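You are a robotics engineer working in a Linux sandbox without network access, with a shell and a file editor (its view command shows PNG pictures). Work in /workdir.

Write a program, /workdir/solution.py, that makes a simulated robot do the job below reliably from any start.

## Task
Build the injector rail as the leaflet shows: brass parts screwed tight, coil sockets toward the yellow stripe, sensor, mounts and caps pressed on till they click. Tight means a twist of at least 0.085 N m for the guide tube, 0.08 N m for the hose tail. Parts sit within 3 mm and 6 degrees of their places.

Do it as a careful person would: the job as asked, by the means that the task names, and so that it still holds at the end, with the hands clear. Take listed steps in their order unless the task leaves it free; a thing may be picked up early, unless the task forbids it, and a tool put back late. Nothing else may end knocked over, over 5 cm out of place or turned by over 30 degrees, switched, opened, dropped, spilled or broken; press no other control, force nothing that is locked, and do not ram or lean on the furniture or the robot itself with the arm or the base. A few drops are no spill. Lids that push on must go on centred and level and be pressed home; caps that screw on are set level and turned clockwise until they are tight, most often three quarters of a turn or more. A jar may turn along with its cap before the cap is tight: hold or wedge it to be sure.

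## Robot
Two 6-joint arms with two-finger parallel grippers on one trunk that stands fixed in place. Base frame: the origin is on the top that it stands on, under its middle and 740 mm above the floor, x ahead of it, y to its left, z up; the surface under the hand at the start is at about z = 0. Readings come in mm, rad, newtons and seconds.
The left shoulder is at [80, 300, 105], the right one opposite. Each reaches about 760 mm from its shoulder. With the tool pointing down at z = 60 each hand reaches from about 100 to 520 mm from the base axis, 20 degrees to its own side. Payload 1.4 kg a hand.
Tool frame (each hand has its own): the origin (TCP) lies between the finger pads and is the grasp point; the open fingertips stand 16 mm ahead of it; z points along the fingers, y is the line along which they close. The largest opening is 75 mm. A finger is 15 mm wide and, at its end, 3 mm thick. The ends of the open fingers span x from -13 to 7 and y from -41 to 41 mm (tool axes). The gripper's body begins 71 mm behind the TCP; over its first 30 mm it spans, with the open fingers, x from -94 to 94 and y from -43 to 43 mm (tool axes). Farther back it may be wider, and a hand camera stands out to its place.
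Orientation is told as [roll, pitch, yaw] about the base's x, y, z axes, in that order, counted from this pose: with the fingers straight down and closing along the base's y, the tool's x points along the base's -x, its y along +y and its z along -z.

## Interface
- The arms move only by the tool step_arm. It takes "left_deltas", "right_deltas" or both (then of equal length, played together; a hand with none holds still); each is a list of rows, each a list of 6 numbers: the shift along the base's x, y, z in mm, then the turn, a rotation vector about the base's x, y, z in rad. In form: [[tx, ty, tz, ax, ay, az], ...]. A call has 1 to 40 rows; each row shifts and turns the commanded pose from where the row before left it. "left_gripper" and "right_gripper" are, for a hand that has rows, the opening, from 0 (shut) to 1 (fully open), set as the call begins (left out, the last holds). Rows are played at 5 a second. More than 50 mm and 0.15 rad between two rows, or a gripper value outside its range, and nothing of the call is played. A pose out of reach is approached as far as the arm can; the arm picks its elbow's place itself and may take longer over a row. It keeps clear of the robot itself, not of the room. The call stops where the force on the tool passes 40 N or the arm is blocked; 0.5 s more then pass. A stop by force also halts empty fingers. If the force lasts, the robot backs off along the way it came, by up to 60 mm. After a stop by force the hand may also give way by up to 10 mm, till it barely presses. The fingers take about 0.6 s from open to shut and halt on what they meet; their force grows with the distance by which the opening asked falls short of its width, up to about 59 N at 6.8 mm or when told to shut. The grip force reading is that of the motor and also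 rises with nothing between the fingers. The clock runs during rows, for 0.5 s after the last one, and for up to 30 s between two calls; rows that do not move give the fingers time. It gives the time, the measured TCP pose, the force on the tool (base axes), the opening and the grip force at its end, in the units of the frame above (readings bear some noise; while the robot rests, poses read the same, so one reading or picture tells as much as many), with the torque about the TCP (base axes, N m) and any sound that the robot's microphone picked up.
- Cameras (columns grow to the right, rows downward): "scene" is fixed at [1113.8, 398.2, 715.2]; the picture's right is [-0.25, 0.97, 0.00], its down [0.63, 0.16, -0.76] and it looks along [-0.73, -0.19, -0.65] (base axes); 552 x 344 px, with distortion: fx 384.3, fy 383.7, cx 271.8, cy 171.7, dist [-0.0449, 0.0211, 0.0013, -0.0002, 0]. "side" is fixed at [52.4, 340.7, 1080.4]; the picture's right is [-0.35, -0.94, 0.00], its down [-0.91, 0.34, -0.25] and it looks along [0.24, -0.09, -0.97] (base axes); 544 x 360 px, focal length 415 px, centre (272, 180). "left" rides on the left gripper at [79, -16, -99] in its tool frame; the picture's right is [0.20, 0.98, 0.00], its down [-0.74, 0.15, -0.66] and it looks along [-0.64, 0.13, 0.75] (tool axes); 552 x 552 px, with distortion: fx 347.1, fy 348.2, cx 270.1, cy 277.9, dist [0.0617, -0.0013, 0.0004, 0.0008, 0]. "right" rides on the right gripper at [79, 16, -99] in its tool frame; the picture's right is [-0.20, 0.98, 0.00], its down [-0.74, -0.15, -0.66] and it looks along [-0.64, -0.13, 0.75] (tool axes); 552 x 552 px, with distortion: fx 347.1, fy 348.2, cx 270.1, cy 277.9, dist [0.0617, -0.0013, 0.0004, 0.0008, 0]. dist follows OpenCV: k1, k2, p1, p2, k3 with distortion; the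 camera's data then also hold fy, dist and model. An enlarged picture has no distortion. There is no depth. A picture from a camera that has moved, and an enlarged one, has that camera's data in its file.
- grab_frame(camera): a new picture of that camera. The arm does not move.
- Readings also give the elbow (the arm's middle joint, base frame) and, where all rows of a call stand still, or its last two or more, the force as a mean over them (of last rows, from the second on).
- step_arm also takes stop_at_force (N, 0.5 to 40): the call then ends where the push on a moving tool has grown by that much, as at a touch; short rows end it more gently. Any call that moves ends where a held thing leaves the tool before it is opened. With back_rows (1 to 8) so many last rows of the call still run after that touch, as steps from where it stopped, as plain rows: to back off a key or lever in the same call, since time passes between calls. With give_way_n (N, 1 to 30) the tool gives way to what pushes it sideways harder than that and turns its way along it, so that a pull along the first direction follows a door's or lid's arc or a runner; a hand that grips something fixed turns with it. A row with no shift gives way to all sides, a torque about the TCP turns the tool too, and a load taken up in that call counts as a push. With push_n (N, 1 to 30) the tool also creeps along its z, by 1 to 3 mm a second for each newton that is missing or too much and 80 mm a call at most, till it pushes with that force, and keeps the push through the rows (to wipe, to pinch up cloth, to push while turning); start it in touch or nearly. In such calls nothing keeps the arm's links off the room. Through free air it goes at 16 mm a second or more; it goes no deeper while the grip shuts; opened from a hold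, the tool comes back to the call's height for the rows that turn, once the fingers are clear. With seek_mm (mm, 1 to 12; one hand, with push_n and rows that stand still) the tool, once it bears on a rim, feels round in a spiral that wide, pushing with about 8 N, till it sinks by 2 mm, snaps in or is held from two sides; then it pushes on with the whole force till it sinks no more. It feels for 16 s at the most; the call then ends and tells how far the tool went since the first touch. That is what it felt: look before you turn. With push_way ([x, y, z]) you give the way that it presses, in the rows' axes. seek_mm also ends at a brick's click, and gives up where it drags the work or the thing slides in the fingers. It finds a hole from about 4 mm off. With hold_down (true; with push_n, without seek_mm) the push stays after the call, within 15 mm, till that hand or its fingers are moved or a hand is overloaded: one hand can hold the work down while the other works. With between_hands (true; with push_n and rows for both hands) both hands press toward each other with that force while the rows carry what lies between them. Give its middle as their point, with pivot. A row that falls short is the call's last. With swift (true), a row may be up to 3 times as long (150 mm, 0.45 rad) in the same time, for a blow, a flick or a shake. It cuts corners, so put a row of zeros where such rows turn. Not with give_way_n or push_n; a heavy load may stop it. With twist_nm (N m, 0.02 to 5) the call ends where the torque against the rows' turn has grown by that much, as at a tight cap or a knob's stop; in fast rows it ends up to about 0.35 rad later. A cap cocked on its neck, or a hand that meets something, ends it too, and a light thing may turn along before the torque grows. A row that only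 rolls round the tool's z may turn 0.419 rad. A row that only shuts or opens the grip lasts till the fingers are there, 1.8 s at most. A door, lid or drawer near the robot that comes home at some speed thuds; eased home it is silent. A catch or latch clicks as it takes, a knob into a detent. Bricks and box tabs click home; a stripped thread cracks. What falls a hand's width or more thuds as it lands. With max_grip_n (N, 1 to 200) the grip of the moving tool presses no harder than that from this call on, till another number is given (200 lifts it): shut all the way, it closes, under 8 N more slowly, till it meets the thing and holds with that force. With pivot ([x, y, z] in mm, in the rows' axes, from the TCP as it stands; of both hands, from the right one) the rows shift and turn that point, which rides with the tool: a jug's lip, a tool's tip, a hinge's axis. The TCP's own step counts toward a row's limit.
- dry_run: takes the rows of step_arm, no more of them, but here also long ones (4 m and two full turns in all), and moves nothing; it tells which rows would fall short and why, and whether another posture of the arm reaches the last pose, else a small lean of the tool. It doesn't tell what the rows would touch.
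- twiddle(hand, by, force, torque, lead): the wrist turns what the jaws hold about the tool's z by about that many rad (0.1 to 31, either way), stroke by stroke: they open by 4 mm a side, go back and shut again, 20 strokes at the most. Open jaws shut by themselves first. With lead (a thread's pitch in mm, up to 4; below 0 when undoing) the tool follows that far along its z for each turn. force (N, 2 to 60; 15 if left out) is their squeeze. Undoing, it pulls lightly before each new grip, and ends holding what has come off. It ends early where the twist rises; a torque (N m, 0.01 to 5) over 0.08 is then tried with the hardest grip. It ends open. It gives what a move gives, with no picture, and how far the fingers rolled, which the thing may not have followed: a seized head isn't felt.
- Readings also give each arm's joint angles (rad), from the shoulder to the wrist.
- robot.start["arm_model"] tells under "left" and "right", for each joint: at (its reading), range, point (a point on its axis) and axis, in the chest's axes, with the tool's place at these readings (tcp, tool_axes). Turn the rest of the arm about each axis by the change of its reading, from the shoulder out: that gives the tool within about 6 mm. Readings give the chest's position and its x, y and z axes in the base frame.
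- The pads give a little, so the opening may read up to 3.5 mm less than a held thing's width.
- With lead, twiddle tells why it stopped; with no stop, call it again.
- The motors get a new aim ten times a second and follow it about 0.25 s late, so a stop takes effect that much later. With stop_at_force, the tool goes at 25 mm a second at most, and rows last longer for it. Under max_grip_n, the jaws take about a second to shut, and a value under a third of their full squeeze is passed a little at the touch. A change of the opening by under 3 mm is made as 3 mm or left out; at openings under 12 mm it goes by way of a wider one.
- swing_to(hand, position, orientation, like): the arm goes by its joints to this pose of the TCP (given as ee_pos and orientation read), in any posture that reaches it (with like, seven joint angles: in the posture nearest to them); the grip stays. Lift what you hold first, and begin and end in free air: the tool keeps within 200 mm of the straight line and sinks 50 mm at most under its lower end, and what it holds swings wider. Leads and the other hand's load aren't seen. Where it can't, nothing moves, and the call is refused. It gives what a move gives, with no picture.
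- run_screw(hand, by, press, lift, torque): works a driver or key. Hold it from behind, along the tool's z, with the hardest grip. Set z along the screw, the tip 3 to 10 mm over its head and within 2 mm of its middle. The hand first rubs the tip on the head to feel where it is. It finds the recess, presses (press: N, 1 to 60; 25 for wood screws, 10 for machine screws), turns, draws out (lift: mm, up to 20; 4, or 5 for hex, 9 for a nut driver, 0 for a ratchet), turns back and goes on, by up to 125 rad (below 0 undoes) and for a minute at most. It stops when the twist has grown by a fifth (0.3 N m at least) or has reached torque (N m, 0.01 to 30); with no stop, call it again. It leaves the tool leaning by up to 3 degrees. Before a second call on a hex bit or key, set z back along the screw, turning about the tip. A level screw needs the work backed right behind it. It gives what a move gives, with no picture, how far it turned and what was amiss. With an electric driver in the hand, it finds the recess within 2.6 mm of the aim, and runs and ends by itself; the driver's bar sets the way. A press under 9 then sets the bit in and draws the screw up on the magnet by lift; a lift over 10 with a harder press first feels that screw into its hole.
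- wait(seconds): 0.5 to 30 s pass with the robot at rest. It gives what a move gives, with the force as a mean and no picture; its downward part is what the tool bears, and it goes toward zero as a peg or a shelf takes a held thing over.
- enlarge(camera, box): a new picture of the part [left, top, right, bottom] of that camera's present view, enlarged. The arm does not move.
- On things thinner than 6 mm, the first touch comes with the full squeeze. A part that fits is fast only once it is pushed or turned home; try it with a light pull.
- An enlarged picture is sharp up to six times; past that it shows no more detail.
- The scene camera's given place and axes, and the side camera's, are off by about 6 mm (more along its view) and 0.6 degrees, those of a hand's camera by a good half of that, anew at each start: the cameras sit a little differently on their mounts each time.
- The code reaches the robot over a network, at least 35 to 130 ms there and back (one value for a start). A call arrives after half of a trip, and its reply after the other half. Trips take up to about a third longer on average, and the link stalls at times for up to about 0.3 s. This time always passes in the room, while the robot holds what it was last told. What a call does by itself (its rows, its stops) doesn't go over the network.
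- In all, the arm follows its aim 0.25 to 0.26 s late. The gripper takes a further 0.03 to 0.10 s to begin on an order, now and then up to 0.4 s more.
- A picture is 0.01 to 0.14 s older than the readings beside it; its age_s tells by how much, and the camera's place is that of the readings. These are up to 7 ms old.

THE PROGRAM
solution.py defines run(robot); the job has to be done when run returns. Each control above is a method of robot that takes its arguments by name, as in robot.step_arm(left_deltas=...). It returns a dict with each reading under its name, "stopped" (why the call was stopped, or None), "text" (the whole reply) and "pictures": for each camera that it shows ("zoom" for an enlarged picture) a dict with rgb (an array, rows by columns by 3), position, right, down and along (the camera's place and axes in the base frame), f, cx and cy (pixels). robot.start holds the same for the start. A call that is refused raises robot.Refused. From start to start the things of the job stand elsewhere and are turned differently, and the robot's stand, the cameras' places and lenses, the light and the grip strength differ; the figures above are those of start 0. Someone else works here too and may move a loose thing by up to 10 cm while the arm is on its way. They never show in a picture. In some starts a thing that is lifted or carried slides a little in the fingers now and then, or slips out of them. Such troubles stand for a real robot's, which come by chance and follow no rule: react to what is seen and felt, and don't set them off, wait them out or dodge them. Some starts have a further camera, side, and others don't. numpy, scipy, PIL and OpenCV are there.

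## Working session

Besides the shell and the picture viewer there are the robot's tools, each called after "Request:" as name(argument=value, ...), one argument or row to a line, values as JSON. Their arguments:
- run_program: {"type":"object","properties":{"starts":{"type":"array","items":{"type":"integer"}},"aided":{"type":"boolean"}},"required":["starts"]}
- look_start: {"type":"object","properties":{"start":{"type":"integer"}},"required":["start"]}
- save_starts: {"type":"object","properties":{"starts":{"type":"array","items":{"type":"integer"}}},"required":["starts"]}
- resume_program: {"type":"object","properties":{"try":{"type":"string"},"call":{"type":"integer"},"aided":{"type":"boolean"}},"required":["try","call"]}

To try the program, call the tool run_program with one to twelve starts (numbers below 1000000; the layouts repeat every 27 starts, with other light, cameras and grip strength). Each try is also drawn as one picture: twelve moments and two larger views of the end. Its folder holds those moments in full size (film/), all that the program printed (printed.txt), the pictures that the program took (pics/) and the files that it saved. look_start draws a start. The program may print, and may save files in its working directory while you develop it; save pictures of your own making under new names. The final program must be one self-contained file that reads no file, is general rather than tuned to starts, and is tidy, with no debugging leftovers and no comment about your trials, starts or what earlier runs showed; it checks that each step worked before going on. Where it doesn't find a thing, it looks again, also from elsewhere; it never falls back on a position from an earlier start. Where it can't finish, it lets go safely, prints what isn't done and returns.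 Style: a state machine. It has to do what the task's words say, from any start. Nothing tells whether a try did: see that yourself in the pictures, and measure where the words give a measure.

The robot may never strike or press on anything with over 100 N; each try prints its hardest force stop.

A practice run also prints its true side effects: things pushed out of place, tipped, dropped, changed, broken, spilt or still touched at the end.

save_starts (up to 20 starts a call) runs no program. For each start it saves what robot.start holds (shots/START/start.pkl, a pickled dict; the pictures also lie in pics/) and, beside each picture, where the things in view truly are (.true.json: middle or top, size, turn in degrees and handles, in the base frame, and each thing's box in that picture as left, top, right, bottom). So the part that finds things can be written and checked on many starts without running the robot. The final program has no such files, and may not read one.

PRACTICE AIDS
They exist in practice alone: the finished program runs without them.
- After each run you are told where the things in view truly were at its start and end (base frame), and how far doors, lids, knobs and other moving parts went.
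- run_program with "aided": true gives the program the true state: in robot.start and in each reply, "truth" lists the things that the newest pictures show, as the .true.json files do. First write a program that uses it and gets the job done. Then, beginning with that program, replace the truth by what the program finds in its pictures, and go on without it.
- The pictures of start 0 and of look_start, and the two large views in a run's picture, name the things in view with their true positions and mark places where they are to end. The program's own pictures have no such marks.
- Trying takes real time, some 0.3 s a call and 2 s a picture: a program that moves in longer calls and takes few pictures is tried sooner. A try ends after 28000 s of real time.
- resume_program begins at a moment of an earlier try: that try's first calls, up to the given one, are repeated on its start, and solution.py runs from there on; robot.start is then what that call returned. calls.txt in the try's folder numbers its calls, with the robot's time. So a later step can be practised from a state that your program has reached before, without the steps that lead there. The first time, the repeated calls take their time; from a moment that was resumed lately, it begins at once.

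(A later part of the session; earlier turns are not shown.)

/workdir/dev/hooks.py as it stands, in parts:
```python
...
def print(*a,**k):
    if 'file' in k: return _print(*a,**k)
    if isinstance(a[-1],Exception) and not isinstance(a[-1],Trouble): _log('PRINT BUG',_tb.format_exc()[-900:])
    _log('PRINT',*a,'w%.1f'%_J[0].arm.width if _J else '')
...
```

```bash
cd /workdir && cat src/h_plan.py
```

```text
# ------------------------------------------------------------------ planning

TIP_CORNERS = np.array([(x, y, 16.0) for x in (-4.8, 4.8) for y in (-1, 1)])
TIP_CLEARANCE, PAD = 2.5, 8.0
PICK_HOVER, RAKE_HOVER, SEAT_HOVER, LET_GO = 38.0, 32.0, 6.0, 7.0


def between_fingers(kind, held, margin=0.0):
    """Where the closing fingers meet a part: the least and the greatest y."""
    x, y, z = apply(held, kind.skin).T
    met = y[(z < 16 + margin) & (x < 4.8 + margin) & (x > 0.9 * z - 19.2 - 1.35 * margin)]
    return np.array([met.min(), met.max()]) if len(met) else np.zeros(2)


def across_socket(kind, held):
    return kind is COIL and abs(held[1, 0]) > 0.95


def on_nut(kind, held):
    return kind.paint == "brass" and np.ptp(between_fingers(kind, held, -4.0)) > 22.5


def grip_width(kind, held):
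    """The opening with which a part is held."""
    return 42.0 if across_socket(kind, held) else 25.5 if on_nut(kind, held) else 2 * kind.radius


def centred(kind, held):
    """A part's pose in the tool's frame after the closing fingers have centred and squared it."""
    axis = held[:3, 2]
    point = apply(held, (0, 0, -(held[:3, 3] - [0, 0, PAD]) @ axis))
    hinge = np.cross(axis, axis * [1, 0, 1])
    square = turn(hinge / (norm(hinge) + 1e-9) * math.asin(abs(axis[1])))
    held = pose(square, point * [1, 0, 1]) @ shift(*-point) @ held
    return held @ pose(rz(math.atan(held[1, 1] / held[1, 0]))) @ shift(-6) if across_socket(kind, held) else held


def misfit(kind, held):
    """By how much the fingers may close on something else than the section that they should take."""
    spans = np.array([np.ptp(between_fingers(kind, held, margin)) for margin in (-1.0, 1.0)])
    return 0.0 if on_nut(kind, held) else np.abs(spans - grip_width(kind, held)).max()


def clearance(T, width):
    """The height of the hand's lowest point."""
    balls = tool_balls("left", width)
    return (balls[:, :3] @ T[2, :3] + T[2, 3] - balls[:, 3]).min()


class Grasp:
    """A way to take a part. tool: the tool's pose in the part's place; held: the part's pose in the tool's frame."""

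    def __init__(self, kind, rest, tool, width, cost):
        self.tool, self.width, self.cost = tool, width, cost
        self.held = centred(kind, inv(tool) @ rest)


def plain_grasp(kind, stance, cost, R, height, skew=0.0):
    """The pads on the part's axis, or as near to it as the table lets them."""
    rest = kind.stances[stance]
    aside = 6 * across_socket(kind, inv(pose(R)) @ rest)
    T = pose(R, apply(rest, (aside, 0, height))) @ shift(z=-PAD)
    width = 2 * (kind.radius + aside) / math.cos(skew) + 16 * abs(math.tan(skew))
    lift = max(0.0, TIP_CLEARANCE - apply(T, TIP_CORNERS * [1, width / 2 + 7, 1])[:, 2].min()) / -R[2, 2]
    grasp = Grasp(kind, rest, T @ shift(z=-lift), width, cost)
    return grasp if lift < 11 and misfit(kind, grasp.held) < 1 and not on_nut(kind, grasp.held) else None


def grasps_for(kind, stance):
    """The usual ways to take a part in some stance, the best first. A positive tilt brings the camera down."""
    grasps = []
    if stance in LYING:
        for spin, tilt, lean, skew, k in itertools.product(
                (0, 180), (48, 44, 38, 30, 20, 10, 0, -15, -30), (0, 10, -10, 20, -20),
                (0, 12, -12, 22, -22, 32, -32), range(len(kind.grips))):
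            spread_of_pads = (kind.radius * abs(math.sin(skew * DEG)) + 4.8) / math.cos(skew * DEG)
            low, high = kind.body[0] + spread_of_pads, kind.body[1] - spread_of_pads
            if low < high and not (k and (lean or skew)):
                R = rx(lean * DEG) @ rz((spin + skew) * DEG) @ ry(-tilt * DEG) @ DOWN
                cost = abs(tilt) / 15 + abs(lean) / 3 + (skew / 7) ** 2 + k / 2
                height = kind.grips[k] if kind.length > 30 or abs(tilt) > 35 else kind.grips[k] - 4
                height = max((low + high) / 2, min(height, high - 3)) if skew else height
                options = (plain_grasp(kind, stance, cost + more / 2, R, height + more, skew * DEG)
                           for more in (0, 2, 4, 6) if not more or height + more < high + 2)
                grasps.append(next(filter(None, options), None))
    else:
        heights = kind.grips if stance == "upright" else [kind.length - h for h in kind.grips]
        for spin, tilt, k in itertools.product(range(0, 360, 15), (0, 10, 20, 30, 38, 45, 50, 55, -15, -30, -38),
                                               range(len(heights))):
            awkward = 3 * (kind is COIL and abs(math.sin(spin * DEG)) > 0.4)
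            R = rz(spin * DEG) @ ry(-tilt * DEG) @ DOWN
            grasps.append(plain_grasp(kind, stance, abs(tilt) / 5 + k + awkward, R, heights[k]))
    return sorted(filter(None, grasps), key=lambda grasp: grasp.cost)


GRASPS = {(kind, stance): grasps_for(kind, stance) for kind in KINDS for stance in kind.stances}


class Move:
    """Taking a part with one arm and putting it down again. into: the slot, or else result: the part afterwards."""

    def __init__(self, arm, grasp, opening, cost, held):
        self.arm, self.grasp, self.opening, self.cost, self.held = arm, grasp, opening, cost, held
        self.tilt = math.atan2(-held[0, 2], -held[2, 2])
        self.goal = self.into = self.result = None

    @property
    def target(self):
        """The pose in which the part is left."""
        return self.goal @ self.held

    def ending(self, cost, goal, into=None, result=None):
        move = Move(self.arm, self.grasp, self.opening, self.cost + cost, self.held)
        move.goal, move.into, move.result = goal, into, result
        return move


def release_width(kind, move):
    """The opening with which a part is left on the table."""
    return min(move.opening, grip_width(kind, move.held) + 18)


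def cheapest(options):
    return min(options, key=lambda option: option[0], default=None)


class Planner:
    """Finds the next move that brings a part toward its slot. A daring one goes nearer to things and to limits."""

    def __init__(self, bench, arms, part, slot, daring, ignored=()):
        self.bench, self.arms, self.part, self.slot, self.kind = bench, arms, part, slot, part.kind
        self.margin, self.daring, self.memory = 2.0 if daring else 4.0, daring, {}
        self.blocks = {arm: bench.blocks(arm, [part, *ignored]) for arm in arms}
        self.to_base = {arm: inv(arm.base) for arm in arms}

    def once(self, work, *arguments, key=None):
        """What some work gives; it is done only the first time."""
        key = (work, key or arguments)
        if key not in self.memory:
            self.memory[key] = work(*arguments)
        return self.memory[key]

    def space(self, arm, width):
        return Space(arm, self.blocks[arm], width)

    def postures(self, arm, T, rise):
        """The postures at a pose and some way above it; None where the arm has none."""
        postures = []
        for z in (0, rise):
            postures.append(inverse(self.to_base[arm] @ shift(z=z) @ T, arm.hand))
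            if joint_room(postures[-1]) < 0.02 or arm.room_at(postures[-1]) < (0.035 if self.daring else 0.06):
                return None
        return postures

    def price(self, arm, T, width, rise, floor=0.0):
        """What it costs to come down to a pose from some way above it; None where that can't be done."""
        postures, space = self.postures(arm, T, rise), self.once(self.space, arm, width)
        room = space.room(postures[0], floor) if postures else -1
        if room < self.margin or space.room(postures[1]) < self.margin or self.bench.is_barred(T):
            return None
        failures = sum(likeness(T, other) for other in self.bench.failed_poses)
        strain = max(0.0, 0.25 - min(map(arm.room_at, postures)), STRAIGHT_ELBOW + 0.1 - postures[1][2])
        return max(0.0, 10 - room) / 2 + 10 * strain + 8 * failures

    def picks(self, part):
        """The ways to take a part, the cheapest for each way of holding it."""
        found = {}
        for arm, grasp in itertools.product(self.arms, GRASPS[self.kind, part.stance]):
            key = self.hold(arm, grasp.held, 0.4)
            for extra, cost in ((18, 0), (11, 1.5)):
                if grasp.cost < min(found[key].cost if key in found else 99, 15 + 99 * (part is self.part)):
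                    opening = min(round(grasp.width + extra), FULL_WIDTH)
                    price = self.price(arm, part.place @ grasp.tool, opening, PICK_HOVER, part.place[2, 3])
                    if price is not None:
                        if key not in found or grasp.cost + price + cost < found[key].cost:
                            found[key] = Move(arm, grasp, opening, grasp.cost + price + cost, grasp.held)
                        break
        return sorted(found.values(), key=lambda move: move.cost)

    def hold(self, arm, held, fineness=1.0):
        """A key that is the same for grasps that hold the part alike."""
        numbers = [*held[:3, 3], *50 * held[:3, 2], *10 * held[:3, 0] * (self.kind is COIL)]
        return (arm, *np.round(np.array(numbers) * fineness))

    def seating(self, pick):
        """The best (cost, tool pose) that puts a held part home, or None."""
        options, rise = [], self.slot.entry + 2 * SEAT_HOVER - self.slot.pose[2, 3] + 10
        handy = (-68 if self.kind is SENSOR else -8) < pick.tilt / DEG < 36
        for spin in range(0, 1 if self.kind is COIL else 360, 10) if handy else ():
            T = self.slot.pose @ pose(rz(spin * DEG)) @ inv(pick.held)
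            price = self.price(pick.arm, T, grip_width(self.kind, pick.held) + LET_GO, rise)
            if price is not None:
                options.append((price + abs(pick.arm.solve(T, 0)[5]) / 2, T))
        return cheapest(options)

    def endings(self, pick, stance):
        """Tool poses, in the frame of the new place, that leave the part in some stance; with their costs."""
        held, options = pick.held, []
        rolls = (0, 16, -16, 45, -45, 75, -75) if self.kind is COIL else (0, 180, 12, -12, 168, -168)
        for lean, roll in itertools.product((0, 4, -4, 8, -8, 12, -12), rolls if stance in LYING else [0]):
            spin = roll * DEG + (0 if self.kind is COIL else math.atan2(held[1, 0], held[1, 1]))
            T = pose(ry(lean * DEG)) @ self.kind.stances[stance] @ pose(rz(spin))
            T = self.kind.resting(T) @ inv(held)
            if T[2, 2] < 0 and clearance(T, grip_width(self.kind, held) + LET_GO) > TIP_CLEARANCE - 1.5:
                options.append((abs(lean) / 2 + 2 * bool(roll % 180), T))
        return sorted(options, key=lambda option: option[0])[:3]

    def putting(self, pick, result):
        """The best (cost, tool pose) that leaves a held part as result; a round one may stand turned any way."""
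        options, width = [], release_width(self.kind, pick)
        for cost, T in self.once(self.endings, pick, result.stance, key=(self.hold(pick.arm, pick.held), result.stance)):
            for spin in [0] if directed(self.kind, result.stance) else range(0, 360, 20):
                if not options or cost + 0.5 < cheapest(options)[0]:
                    goal = result.place @ pose(rz(spin * DEG)) @ T
                    price = self.price(pick.arm, goal, width, PICK_HOVER)
                    options += [] if price is None else [(cost + price, goal)]
        return cheapest(options)

    def finish(self, pick, result=None):
        """The move that starts with a pick and ends in the slot, or else as result; None if there is none."""
        key = self.hold(pick.arm, pick.held)
        if result is None:
            option = self.once(self.seating, pick, key=key)
            return option and pick.ending(*option, into=self.slot)
        option = self.once(self.putting, pick, result, key=(key, result))
        return option and pick.ending(*option, result=result)

    def best_move(self, part, result=None):
        best = None
        for pick in self.once(self.picks, part)[:40]:
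            if best and pick.cost >= best.cost:
                break
            move = self.finish(pick, result)
            best = move if move and (best is None or move.cost < best.cost) else best
        return best

    def stopovers(self):
        """Places and stances in which the part might be put down on its way."""
        target = self.slot.pose[:3, 3]
        groups = [[min(self.arms, key=lambda arm: norm(arm.shoulder - target))]] + [self.arms] * (len(self.arms) > 1)
        states = []
        for group in groups:
            spots = self.bench.free_spots(group, (2 * target + self.part.centre) / 3, [self.part])
            for stance, spot in itertools.product(self.kind.stances, spots):
                if self.part.stance in (stance, *self.kind.rare) or stance not in ("inverted", *self.kind.rare):
                    out = math.atan2(*(spot - group[0].shoulder[:2])[::-1])
                    turns = (90, -90, 135, -135, 180, 0) if directed(self.kind, stance) else (0,)
                    states += [Part(self.kind, stance, flat(*spot, out + a * DEG)) for a in turns]
        return states

    def search(self, part, depth):
        """The first move of the best way that it finds with so many stopovers; its cost is that of the whole way."""
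        if depth == 0:
            return self.best_move(part)
        moves, last_stance = [], "lying" if self.kind is SENSOR else "upright"
        for result in self.once(self.stopovers):
            if result is not part and (depth > 1 or result.stance == last_stance):
                move = self.best_move(part, result)
                then = move and self.once(self.search, result, depth - 1)
                if then:
                    move.cost += then.cost + 6
                    moves.append(move)
                    if len(moves) > 2 or part is not self.part:
                        break
        return min(moves, key=lambda move: move.cost, default=None)

    def next_move(self):
        best = None
        for depth in range(4):
            move = self.search(self.part, depth)
            if move and (best is None or move.cost < best.cost):
                best = move
            if best and best.cost < 10 * (depth + 1) + self.once(self.picks, self.part)[0].cost:
                break
        return best

    def rakes(self, course):
        """Poses, with their costs, from which the closed fingers can draw the part along the table in some direction."""
        part, back = self.part, -rz(course)[:, 0]
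        points = apply(part.pose, part.kind.skin) - part.place[:3, 3]
        points = points[np.abs(points @ rz(course)[:, 1]) < 8]
        top, edge, front = points[:, 2].max(), (points @ back).max(), (points @ back).min()
        for tilt, lean, yaw, spin in itertools.product((-20, 0, 20, 40, 50, 56, 60, 63, 68), (0, 20, -20, 38, -38),
                                                       (0, 5, -5, 10), (90, -90)):
            R = rz(course + yaw * DEG) @ ry(tilt * DEG) @ rx(lean * DEG) @ rz(spin * DEG) @ DOWN
            cost, slope = abs(tilt - 20) / 20 + abs(lean) / 10 + abs(yaw) / 5, math.tan(max(tilt, 0) * DEG)
            tips = [(more, back * (edge + 6 + depth * slope) + (top - depth) * UP)
                    for more, depth in ((0, top - 3), (2, 8), (5, 3))]
            for more, tip in tips + [(10, top * UP), (13, back * (front + 5) + top * UP)]:
                yield cost + more, pose(R, part.place[:3, 3] + tip - 16 * R[:, 2])

    def strokes(self, course):
        """The shifts in some direction for which the part has a free path."""
        path = np.outer(np.arange(0, 121, 10), rz(course)[:, 0])
        room = distances(self.blocks[self.arms[0]], self.part.centre + path)
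        free = np.minimum.accumulate(room) >= min(room[0], self.kind.radius + 5 + 12 * (self.part.stance in LYING))
        return path[4::2][free[4::2]]

    def gain(self, way):
        """What it would cost to take the part after a shift."""
        moved = Part(self.kind, self.part.stance, shift(*way) @ self.part.place)
        remote = min(abs(norm(moved.centre - arm.shoulder) - 350) for arm in self.arms) / 20
        return remote + min([pick.cost for pick in self.picks(moved)], default=30)

    def nudge(self):
        """A way to draw the part to where it can be taken: the arm, the tool's first pose and its shift; or None."""
        floor, found = self.part.place[2, 3], []
        options = [(*rake, course) for course in np.arange(0, 360, 20) * DEG for rake in self.rakes(course)]
        for (cost, T, course), arm in itertools.product(sorted(options, key=lambda option: option[0]), self.arms):
            prices = []
            for way in [np.zeros(3), *self.once(self.strokes, course)]:
                prices.append(self.price(arm, shift(*way) @ T, 0, RAKE_HOVER, floor))
                if prices[-1] is None:
                    break
                if way.any():
                    total = cost + max(prices) + norm(way) / 15 + self.once(self.gain, way, key=tuple(way))
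                    found.append((total, arm, T, way))
            if len(found) > 1500:
                break
        return cheapest(found)[1:] if found else None

    def hindrance(self):
        """The loose part that has to go before the part can be drawn nearer; or None."""
        others = sorted((other for other in self.bench.parts if other is not self.part),
                        key=lambda other: norm(other.centre - self.part.centre))
        for count, other in enumerate(others[:3], 1):
            if Planner(self.bench, self.arms, self.part, self.slot, True, others[:count]).nudge():
                return other
        return None

    def still_suits(self, move, place):
        """Whether a move's grasp can be made with the part a little off its place."""
        self.margin, self.daring = 1.5, True
        return self.price(move.arm, place @ move.grasp.tool, move.opening, PICK_HOVER, place[2, 3]) is not None

    def amend(self, move, held):
        """The rest of a move, planned anew for the part as it really sits in the fingers."""
        pick = Move(move.arm, move.grasp, move.opening, 0.0, held)
        self.memory = {(self.picks, (self.part,)): [pick]}
        return self.finish(pick, move.result) or self.next_move()
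```

```bash
cd /workdir && cat dev/lg.sh && W=170 dev/lg.sh 040 138 270 810 'look |settle' | head -150
```

```text
#!/bin/bash
# lg.sh RUN S T0 T1 [filter-out regex]
awk -v a=$3 -v b=$4 '$1+0>=a && $1+0<=b' runs/$1_start$2/log.txt | grep -Ev "${5:-settle|look ok|slide off}" | tr -s ' ' | cut -c1-${W:-190}
 270.4 #171 step_arm {'push_n': 3} F [2.1 2.6 4.2] M [-4. 4. -1.] w 10.6 tcp [404.2 -30. 65. ] | 
 270.4 foot [ 0.9 -1.4 -2. ] ax [-0.5 0.6]
 270.4 LET_GO #171 
 274.0 CHECK #174 plunger 21
 274.0 seated plunger p[ 0.1 0. -0.9] ax[-0.9 1.9 57.3] yaw 1.0 sup 0.78 len 36
 274.0 FIND #176 plunger 63
 278.6 loose plunger upright [ 34. -338.8 12.9] sup 0.90 upright d[10.9 4. 1.5] z1.5 dyaw 4
 278.6 PLAN #179 
 278.6 plan plunger upright [ 44.9 -334.8 14.4] score 0.90 None
 278.6 plan plunger upright [ 44.9 -334.8 14.4] score 0.90 None
 278.6 REACH_BEHIND #179 
 278.6 nudge left tip[ 0.8 0.6 25.8] ax[-1.4 -9.2 -3.6] way[91.9 77.1 0. ]
 304.0 DRAW_NEARER #182 
 305.9 slide off [ 0. 1.2 -9. ]
 306.9 slide off [-0.7 0.3 4. ]
 306.9 displacement [-10.9 -15.3 -0.1] 0.80 [-23. 78.9 21.6 9.3 5.6 77. ]
 306.9 FIND #186 plunger 63
 312.7 loose plunger upright [ 44.9 -334.8 14.4] sup 0.83 upright d[-15.8 -15.4 -0.9] z0.5 dyaw -3
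 312.7 PLAN #189 
 312.7 plan plunger upright [ 29.2 -350.2 13.4] score 0.83 None
 312.7 plan plunger upright [ 29.2 -350.2 13.4] score 0.83 None
 312.7 REACH_BEHIND #189 
 312.7 nudge None
 312.7 MAKE_WAY #189 
 312.7 nudge right tip[-0.2 1. 25.9] ax[ 5.6 -7.5 -3.5] way[-6.9 39.4 0. ]
 312.7 REACH_BEHIND #189 
 312.7 nudge None
 312.7 MAKE_WAY #189 
 312.7 nudge right tip[ 11.3 -19.6 12. ] ax[ 1.1 -8.8 -4.7] way[-20. 34.6 0. ]
 312.7 REACH_BEHIND #189 
 312.7 nudge right tip[ 2.9 -16.2 22.9] ax[ 1.4 -8.2 -5.6] way[-10.4 59.1 0. ]
 355.5 DRAW_NEARER #192 
 356.3 displacement None 0.17 [ 20. 60. 51.9 17.2 -14.2 -101.9]
 356.3 FIND #194 plunger 63
 358.4 loose plunger upright [ 10.7 -276.4 12.9] sup 0.22 None
 358.4 FIND #197 plunger 63
 368.9 loose plunger upright [-216.3 314.4 12.9] sup 0.20 None
 368.9 FIND #201 plunger 63
 373.9 loose plunger upright [ 34.6 -345.6 12.9] sup 0.86 upright d[-0.2 -3.2 -1. ] z-1.0 dyaw 5
 373.9 PLAN #204 
 373.9 plan plunger upright [ 34.4 -348.8 11.9] score 0.86 None
 373.9 plan plunger upright [ 34.4 -348.8 11.9] score 0.86 None
 373.9 REACH_BEHIND #204 
 373.9 nudge right tip[ 0. 0. 25.9] ax[ 5.5 -7.8 -3. ] way[ 6.9 39.4 0. ]
 387.4 DRAW_NEARER #206 
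 389.8 displacement [10.8 18.6 9.5] 0.81 [21. 78.6 28.2 3.7 6.4 75.9]
 391.2 slide off [ 0.4 1.1 -5.6]
 392.0 slide off [ 0.2 0.9 -4.3]
 392.8 displacement [ 8.7 13.4 6.6] 0.81 [22.2 73.1 38.2 -0.1 5.4 75.8]
 397.1 #215 step_arm {'push_n': 2} F [-4.1 -1.9 1.5] M [-1. -1. 0.] w 0.0 tcp [764.3 -40.9 20.2] | 
 399.8 before rise tip [ 49. -297.2 15.7] F [ 6.6 1.4 -2.4] tcp [723.9 -30.7 4.3]
 401.2 slide off [-1.4 1.4 -9.8]
 402.2 slide off [-1. 1.1 -8.9]
 403.2 FIND #219 plunger 63
 413.5 loose plunger upright [ 34.4 -348.8 11.9] sup 0.79 lying d[ 9.3 23.3 -7.6] z-1.6 dyaw 68
 413.5 PLAN #224 
 413.5 plan plunger lying [ 43.7 -325.6 4.4] score 0.79 None
 413.5 plan plunger lying [ 43.7 -325.6 4.4] score 0.79 None
 413.5 REACH_BEHIND #224 
 413.5 nudge left tip[ 6.6 5.6 12. ] ax[-1.8 -8.8 -4.4] way[30.6 25.7 0. ]
 434.6 DRAW_NEARER #227 
 435.4 displacement [-6.7 -5.7 3.2] 0.80 [-22.1 78.1 22.9 14. 1.8 70.6]
 435.4 FIND #229 plunger 63
 438.5 loose plunger lying [ 43.7 -325.6 4.4] sup 0.64 lying d[-5.9 -6.3 0.2] z-1.4 dyaw 0
 438.5 PLAN #232 
 438.5 plan plunger lying [ 37.8 -331.8 4.6] score 0.64 None
 438.5 plan plunger lying [ 37.8 -331.8 4.6] score 0.64 None
 438.5 REACH_BEHIND #232 
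 438.5 nudge left tip[ 6.6 5.6 12. ] ax[-2.1 -9. -3.9] way[30.6 25.7 0. ]
 445.2 DRAW_NEARER #233 
 447.1 slide off [-0.4 1.1 -6.2]
 447.9 slide off [-0.6 -1.1 3.9]
 447.9 displacement [0. 0.7 1.9] 0.81 [-22.2 79.2 22.7 9.8 0.7 73.1]
 452.3 #238 step_arm {'push_n': 2} F [13.9 -4.6 -0.7] M [5. 7. 0.] w 0.0 tcp [745.3 -23.6 30. ] | 
 455.1 before rise tip [ 66.1 -305.9 8.1] F [ 5.8 -3.3 1. ] tcp [721.2 4.3 21.7]
 456.6 slide off [ 3. 7.1 -23.7]
 457.9 FIND #241 plunger 63
 467.6 loose plunger lying [ 37.8 -331.8 4.6] sup 0.62 lying d[-0.9 3.8 1.3] z-0.1 dyaw 7
 467.6 PLAN #246 
 467.6 plan plunger lying [ 36.9 -328. 5.9] score 0.62 None
 467.6 plan plunger lying [ 36.9 -328. 5.9] score 0.62 None
 467.6 REACH_BEHIND #246 
 467.6 nudge None
 467.6 MAKE_WAY #246 
 467.6 nudge right tip[ 0. 0. 12.] ax[ 4.8 -7.7 -4.3] way[-6.9 39.4 0. ]
 467.6 REACH_BEHIND #246 
 467.6 nudge right tip[ 3.8 -21.6 12. ] ax[ 2.8 -7.8 -5.6] way[-13.9 78.8 0. ]
 496.7 DRAW_NEARER #248 
 497.5 displacement [ 7.8 11.6 3. ] 0.95 [ 18.3 67.7 39.6 20.8 -4.5 -95. ]
 498.7 slide off [-1.7 -1.2 -9.3]
 499.7 displacement [5.8 9.2 3. ] 0.94 [ 19.1 66.1 42.9 18.8 -5.4 -95.9]
 500.7 displacement [6.7 9.2 3.2] 0.93 [ 19.4 65.6 43.7 18.4 -5.6 -95.9]
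 505.1 #256 step_arm {'push_n': 2} F [3.6 1.2 1.6] M [-3. 5. 4.] w 0.0 tcp [722.4 -37.2 9.6] | 
 509.9 before rise tip [ 24.4 -225.1 14.3] F [4.3 1.2 0.3] tcp [647.8 -42.6 9.3]
 511.3 slide off [ -2.6 5.2 -21.7]
 512.7 slide off [ 0.1 2.6 -3.4]
 513.5 FIND #260 plunger 63
 524.4 loose plunger upright [ 66.2 -186.3 12.9] sup 0.36 None
 524.4 FIND #265 plunger 63
 530.3 loose plunger lying [-283.7 -427.7 6. ] sup 0.13 None
 530.3 FIND #268 plunger 63
 536.2 loose plunger upright [-163.8 -65.7 12.9] sup 0.15 None
 536.2 FIND #271 plunger 63
 541.3 loose plunger upright [ -4.3 -199.4 12.9] sup 0.12 None
 541.3 FIND #274 plunger 63
 545.9 loose plunger upright [ 193.4 -237. 12.9] sup 0.16 None
 545.9 FIND #277 plunger 63
 555.2 loose plunger upright [ -38.8 -205. 16.9] sup 0.14 None
 555.2 FIND #280 plunger 63
 559.2 loose plunger lying [ 36.9 -328. 5.9] sup 0.75 lying d[ 2.8 4.2 -0.9] z-1.0 dyaw 1
 559.2 PLAN #283 
 559.2 plan plunger lying [ 39.7 -323.9 5. ] score 0.75 None
 559.2 plan plunger lying [ 39.7 -323.9 5. ] score 0.75 None
 559.2 REACH_BEHIND #283 
 559.2 nudge left tip[ 0. 0. 12.] ax[-4.9 -7.8 -3.9] way[-6.9 39.4 0. ]
 578.2 DRAW_NEARER #286 
 579.1 displacement [-7.7 -1.4 -0.3] 0.73 [-25.3 75.8 29.7 6.6 -14.1 -73.8]
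 580.1 displacement [-4.3 -0.5 1.8] 0.73 [-25.7 78. 25.4 8.7 -14. -74.1]
 584.5 #291 step_arm {'push_n': 2} F [-13.9 7.3 4.1] M [-10. -11. -6.] w 0.0 tcp [743.8 -28.3 25.4] | 
 587.4 before rise tip [ 26.8 -294.3 12.2] F [ 7.7 -3.6 0.2] tcp [707.5 -29.8 24.6]
 589.0 slide off [ 2.4 6.9 -26. ]
 590.6 slide off [ 0.3 1.7 -5.1]
 591.5 FIND #295 plunger 63
 597.4 loose plunger lying [ 30.9 -318.1 6. ] sup 0.55 lying d[-3.1 -1.2 0.9] z0.9 dyaw -2
 597.4 PLAN #300 
 597.4 plan plunger lying [ 27.8 -319.3 6.9] score 0.55 None
 597.4 plan plunger lying [ 27.8 -319.3 6.9] score 0.55 None
 597.4 REACH_BEHIND #300 
 597.4 nudge right tip[-1.5 8.6 12. ] ax[ 4.7 -7.1 -5.3] way[-6.9 39.4 0. ]
 617.0 DRAW_NEARER #302 
 619.4 displacement [ 8.8 14.7 4.2] 0.82 [22.7 72.7 29.7 22.7 3.6 77.1]
 620.5 slide off [ 0.8 0.9 -7.5]
 621.4 slide off [ 0.1 0.6 -4.9]
 622.2 displacement [ 7.6 10.8 2.6] 0.89 [23.8 69. 37.3 19.2 2.5 76.6]
 626.5 #311 step_arm {'push_n': 2} F [-3.8 -2.5 1.2] M [ 1. -2. 2.] w 0.0 tcp [727.7 -45.4 8.8] | 
 629.1 before rise tip [ 24.6 -265.3 2.6] F [ 8.3 3.4 -0.6] tcp [687.8 -50.3 -3.6]
 630.7 slide off [ -0.9 3.6 -12.6]
 631.7 FIND #314 plunger 63
 638.0 loose plunger lying [ 27.8 -319.3 6.9] sup 0.79 lying d[11.8 8.9 1.3] z2.3 dyaw 0
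 638.0 PLAN #319 
 638.0 plan plunger lying [ 39.6 -310.4 8.3] score 0.79 None
 638.0 plan plunger lying [ 39.6 -310.4 8.3] score 0.79 None
 638.0 REACH_BEHIND #319 
 638.0 nudge right tip[ 0. 0. 12.] ax[ 3.3 -8.3 -4.4] way[-37.6 13.7 0. ]
 651.0 DRAW_NEARER #320 
 651.8 displacement [-1. 0.3 0.2] 0.67 [ 18.9 69.9 38.3 11.8 -3.8 -71.5]
 656.2 #323 step_arm {'push_n': 2} F [-1.5 -1.2 1.3] M [ 0. -8. -1.] w 0.0 tcp [740.8 -34.9 8.3] | 
 658.8 before rise tip [ 6.4 -304. 6.4] F [3.3 1.1 0.1] tcp [724.1 -68.6 0. ]
 660.2 slide off [ -3.5 6. -27.2]
 661.8 FIND #326 plunger 63
```

```bash
cd /workdir && cat dev/L.py dev/D.py dev/resume.py; cat dev/resume.txt; ls runs/040_start138/film; sed -n 350,380p runs/040_start138/calls.txt | cut -c1-260
```

```text
import glob,pickle,time,sys,json
for _f in sorted(glob.glob(__import__('os').environ.get('SRC','/workdir/src')+'/[a-x]_*.py')): exec(compile(open(_f).read(),_f,'exec'))
np.set_printoptions(precision=2,suppress=True,linewidth=170)
def start_of(s): return pickle.load(open(f'/workdir/shots/{s}/start.pkl','rb'))
def load_survey(s,run=None):
    L=pickle.load(open(glob.glob(f'/workdir/runs/{run or "*"}_start{s}/log.pkl')[0],'rb'))
    if len(L[0])==3: L=[('left',l[0],None,l[2]) for l in L]
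    cal=Calibration(start_of(s));tc={h:table_colour([l[3] for l in L if l[0]==h]) for h in set(l[0] for l in L)};V=[]
    for h,r,_,p in L:
        v=View(p,h,inverse(read_pose(r,h),h),r[h+'_gripper_width'],tc[h]);v.hide_hand(cal.mount(h),6);v.r=r;V.append(v)
    return V,cal
def drawfit(v,fit,k=1,im=None):
    if im is None: im=cv2.resize(np.clip(v.rgb*(.6+.4*v.valid[...,None]),0,255),None,fx=k,fy=k,interpolation=cv2.INTER_CUBIC).clip(0,255).astype('u1')
    if fit is not None and hasattr(fit,'outline'):
        for u,e,st in zip(v.pixels(apply(fit.pose,fit.outline.points)),fit.miss,fit.strength):
            cv2.circle(im,tuple(np.int32((u+.5)*k)),1 if k>1 else 0,(0,255,0) if abs(e)<1 and st>.3 else (255,0,0) if st>.3 else (255,0,255),-1)
    return im
def sheet(ims,n,path='/tmp/a.png'):
    h=max(i.shape[0] for i in ims);w=max(i.shape[1] for i in ims)
    ims=[cv2.copyMakeBorder(i,0,h-i.shape[0],0,w-i.shape[1],0) for i in ims]
    while len(ims)%n: ims.append(ims[0]*0)
    cv2.imwrite(path,np.vstack([np.hstack(ims[i:i+n]) for i in range(0,len(ims),n)])[...,::-1])
def label(im,t):
    im=np.ascontiguousarray(im);cv2.putText(im,t,(3,13),0,.42,(0,0,0),3);cv2.putText(im,t,(3,13),0,.42,(255,255,0),1);return im
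exec(open('/workdir/dev/L.py').read())
class R: pass
def load_dump(f):
    d=pickle.load(open(f,'rb'));r=R();r.start=start_of(0);cal=Calibration(r.start);cal.stated=d['stated'];cal.x,cal.P=d['x'],d['P']
    arms=[Arm(r,h,cal) for h in HANDS];B=Bench(cal,arms);B.leaflet=d['leaflet']
    for s,(f_,seen) in zip(B.slots,d['slots']): s.filled,s.seen=f_,seen
    B.parts=[Part(KINDS[p[0]],*p[1:]) for p in d['parts']];V=[]
    for pic,hand,q,w,tab in d['views']:
        v=View({**pic,'rgb':cv2.imdecode(pic['rgb'],1)},hand,q,w,tab);v.hide_hand(cal.mount(hand),4);V.append(B.prepare(v))
    return B,V,d
def crop(v,p,half=45,size=180):
    pl=apply(inv(v.camera),p);c=v.pixels(pl);h=half*v.f/pl[2];k=size/2/h
    im=cv2.warpAffine(np.clip(v.rgb,0,255).astype('u1'),np.float32([[k,0,-(c[0]-h)*k],[0,k,-(c[1]-h)*k]]),(size,size),flags=cv2.INTER_CUBIC)
    return im,lambda P:(v.pixels(apply(inv(v.camera),P))-c+h)*k
def drawpart(v,im,to,part,col=(0,255,0)):
    o=Outline(v,part.kind.model,inv(v.camera)@part.pose)
    for u in to(apply(part.pose,o.points)): cv2.circle(im,tuple(np.int32(u+.5)),0,col,-1)

# ---- resume from a dump
def _restore(job,f):
    d=_pk.load(open(f,'rb'));B=job.bench;c=job.calibration;c.stated=d['stated'];c.x,c.P=d['x'],d['P'];B.leaflet=d['leaflet']
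    for s,(f_,seen) in zip(B.slots,d['slots']): s.filled,s.seen,s.done,s.fast=f_,seen,f_,f_
    B.parts=[Part(KINDS[p[0]],*p[1:]) for p in d['parts']]
    import glob
    for a in job.arms:
        for g in sorted(glob.glob(_os.path.dirname(f)+'/d_*update*.pkl')):
            v=_pk.load(open(g,'rb'))['views'][0]
            if v[1]==a.hand and g<f: a.table=v[4];a.awake=a.calibrated=True;job.robot.start.setdefault('pictures',{})[a.hand]={**v[0],'rgb':np.zeros((552,552,3))};break
        a.parked=norm(a.q-park_posture(a.hand))<.2
        if not a.parked: job.arm=a
stated_mount=lambda *a:np.eye(4)
def _setup(job):
    import glob
    t=job.robot.start['t'];_T[0]=t;cfg=eval(open('/workdir/dev/resume.txt').read())
    run,_,si,state=min(cfg,key=lambda c:abs(c[1]-t))
    f=[g for g in sorted(glob.glob('/workdir/runs/%s/d_*.pkl'%run)) if int(g.split('/')[-1][2:6])<=t+.5][-1];_restore(job,f)
    job.slot=job.bench.slots[si];job.slot.done=job.slot.fast=False;job.bench.fallen.add(job.slot.kind)
    for s in job.bench.slots:
        if s is not job.slot and not s.done: s.effort=99
    job.reviews=1;job.start=lambda:getattr(job,state);job.finish=lambda:None
[('031_start3',483.8,10,'check'),('031_start84',456,10,'check'),('031_start30',469.1,10,'check'),('031_start3',164.2,0,'find')]
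00_0s.png
01_112s.png
02_347s.png
03_868s.png
04_1355s.png
05_2059s.png
06_3138s.png
07_3879s.png
08_4772s.png
09_5877s.png
10_7286s.png
11_8626s.png
350 716.5 s step_arm
351 726.4 s step_arm
352 727.2 s step_arm
353 727.3 s enlarge
354 732.7 s step_arm
355 732.8 s grab_frame
356 733.8 s enlarge
357 748.7 s step_arm
358 751.3 s step_arm
359 756.6 s step_arm
360 757.4 s step_arm
361 757.5 s enlarge
362 758.5 s step_arm
363 758.6 s enlarge
364 762.9 s step_arm
365 765.5 s step_arm
366 767.0 s step_arm
367 768.4 s step_arm
368 771.7 s step_arm
369 771.8 s grab_frame
370 778.6 s step_arm
371 778.7 s grab_frame
372 780.8 s enlarge
373 792.3 s step_arm
374 797.8 s step_arm
375 801.4 s step_arm
376 802.4 s step_arm
377 803.3 s step_arm
378 803.4 s enlarge
379 810.3 s step_arm
380 810.4 s grab_frame
```

```bash
cd /workdir && W=200 dev/lg.sh 040 138 661 830 'settle' | head -100; ls runs/040_start138 | grep -E 'd_0(6|7|8)' | tr '\n' ' '; ls runs/040_start138/pics | head -5; ls runs/040_start138/pics | wc -l
```

```text
 661.8 FIND #326 plunger 63
 664.2 look no rail
 672.9 look no rail
 672.9 loose plunger lying [ 8.4 -310.1 6. ] sup 0.86 lying d[ 1.9 10.1 0.1] z0.1 dyaw -2
 672.9 PLAN #331 
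 672.9 plan plunger lying [ 10.3 -300. 6.1] score 0.86 None
 672.9 plan plunger lying [ 10.3 -300. 6.1] score 0.86 None
 672.9 REACH_BEHIND #331 
 672.9 nudge right tip[ 0. 0. 12.] ax[ 7.1 -4.9 -5.1] way[-10.4 59.1 0. ]
 681.4 DRAW_NEARER #332 
 683.8 slide off [ 0.1 -0.8 4.9]
 683.8 displacement [ 1.7 -7.5 2.8] 0.71 [15.7 67.3 38.4 22.4 27.8 78.6]
 684.8 slide off [ 1.2 -0.2 8. ]
 685.6 displacement [ 1.3 -5.8 4.4] 0.65 [15.8 70.2 32.7 25.4 27.8 78.7]
 690.0 #340 step_arm {'push_n': 2} F [-14.8 -4.8 2.9] M [ 4. -1. 5.] w 0.0 tcp [733.7 -69.2 11. ] | 
 693.6 before rise tip [ 0.7 -251.3 3.5] F [6.4 0.9 0.6] tcp [672.7 -75.4 -3. ]
 695.0 slide off [ -2. 5.2 -16.7]
 696.2 slide off [ 0. 2. -4.1]
 697.0 FIND #344 plunger 63
 703.1 look REJ sup 0.00 len 36 sur 0.2
 705.0 #347 step_arm {} F [ 3.2 1.2 -0.7] M [-12. 2. 3.] w 0.0 tcp [613.3 -27.6 104.5] | right hand out of reach, approached as far as the arm can: row 1 (row 1: the arm can't take that pose from this
 705.0 look REJ sup 0.09 len 35 sur 0.5
 705.0 loose plunger lying [ 15.3 -296.9 6. ] sup 0.64 lying d[0.1 1.7 3. ] z3.0 dyaw 4
 705.0 PLAN #349 
 705.0 plan plunger lying [ 15.3 -295.2 9. ] score 0.64 None
 705.0 plan plunger lying [ 15.3 -295.2 9. ] score 0.64 None
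 705.0 REACH_BEHIND #349 
 705.0 nudge left tip[ 0. 0. 12.] ax[-4. -8. -4.4] way[112.8 41. 0. ]
 726.4 DRAW_NEARER #351 
 727.2 displacement [ -5.3 -13.2 -3.1] 0.59 [-22.1 77.6 22.2 15.4 -11.5 64.1]
 727.2 FIND #353 plunger 63
 732.7 look REJ sup 0.86 len 38 sur 2.5
 732.7 loose plunger lying [ 11.4 -302.6 6. ] sup 0.63 lying d[-1.1 -0.8 0.6] z0.6 dyaw 2
 732.7 PLAN #356 
 732.7 plan plunger lying [ 10.3 -303.4 6.6] score 0.63 None
 732.7 plan plunger lying [ 10.3 -303.4 6.6] score 0.63 None
 732.7 REACH_BEHIND #356 
 732.7 nudge right tip[ 0. 0. 12.] ax[ 2.1 -8. -5.6] way[-6.9 39.4 0. ]
 756.6 DRAW_NEARER #359 
 757.4 displacement [7.6 7.4 2.7] 0.73 [ 18.1 63.8 47.7 16.7 -8.5 -98. ]
 758.5 displacement [ 5.9 2.9 -1.3] 0.76 [ 18.6 63.9 47.5 16.6 -8.9 -98.2]
 762.9 #364 step_arm {'push_n': 2} F [-3.4 -1.6 3. ] M [ 1. -2. 3.] w 0.0 tcp [726.4 -56.1 10. ] | 
 765.5 before rise tip [ 9.7 -265.6 2.2] F [ 8.5 2.6 -0.6] tcp [686.6 -60.1 -1.9]
 767.0 slide off [ -1.7 5.7 -19.8]
 768.4 FIND #367 plunger 63
 771.7 look no rail
 778.6 look no rail
 778.6 loose plunger lying [ 14.1 -291. 6. ] sup 0.64 lying d[ 1.2 -0.7 0.7] z0.7 dyaw 2
 778.6 PLAN #372 
 778.6 plan plunger lying [ 15.3 -291.6 6.7] score 0.64 None
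 778.6 plan plunger lying [ 15.3 -291.6 6.7] score 0.64 None
 778.6 REACH_BEHIND #372 
 778.6 nudge left tip[-1.5 8.4 12. ] ax[-5.6 -6.6 -5.1] way[-6.9 39.4 0. ]
 797.8 #374 step_arm {} F [ 2.9 0.3 -1.5] M [ 1. -2. -8.] w 0.0 tcp [616.7 -72.4 69.3] | left hand out of reach, approached as far as the arm can: row 23 (row 23: the arm is stretched; short by 34.0 m
 797.8 DRAW_NEARER #374 
 801.4 slide off [-1.6 6.8 7.1]
 803.3 displacement None 0.00 [-26.9 69.3 34.7 16.5 -19.2 -71.6]
 803.3 FIND #378 plunger 63
 810.3 look no rail
 810.3 loose plunger lying [ 15.3 -291.6 6.7] sup 0.00 None
 810.3 FIND #381 plunger 63
 814.5 look ok sup 0.76 len 158 sur 1.6
 814.5 loose plunger lying [ -33.3 -171.4 6. ] sup 0.13 None
 814.5 FIND #384 plunger 63
 819.0 look ok sup 0.46 len 134 sur 2.0
 819.0 loose plunger lying [ 78.4 -50.3 6. ] sup 0.32 None
 819.0 FIND #387 plunger 63
 828.5 look REJ sup 0.36 len 134 sur 1.1
 828.5 loose plunger lying [ 62.4 -91.6 6. ] sup 0.31 None
 828.5 FIND #390 plunger 63
 828.5 SEARCH #390 
d_0633_update1.pkl d_0638_loose.pkl d_0638_update1.pkl d_0664_update1.pkl d_0672_loose.pkl d_0672_update1.pkl d_0703_update1.pkl d_0705_loose.pkl d_0705_update1.pkl d_0732_loose.pkl d_0732_update1.pkl d_0771_update1.pkl d_0778_loose.pkl d_0778_update1.pkl d_0810_loose.pkl d_0810_update1.pkl d_0814_loose.pkl d_0814_update1.pkl d_0819_loose.pkl d_0819_update1.pkl d_0828_loose.pkl d_0828_update1.pkl d_0850_update8.pkl d_0882_update6.pkl d_0899_loose.pkl d_0899_update1.pkl 000_left.json
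000_left.png
000_right.json
000_right.png
000_scene.json
2630
```

```bash
cd /workdir && python -c "
import cv2,numpy as np
ims=[cv2.imread('runs/040_start138/film/'+f) for f in ['00_0s.png','02_347s.png','03_868s.png','04_1355s.png']]
print(ims[0].shape)
cv2.imwrite('/tmp/a.png',np.vstack([np.hstack(ims[:2]),np.hstack(ims[2:])]))"
```

```text
(400, 640, 3)
```

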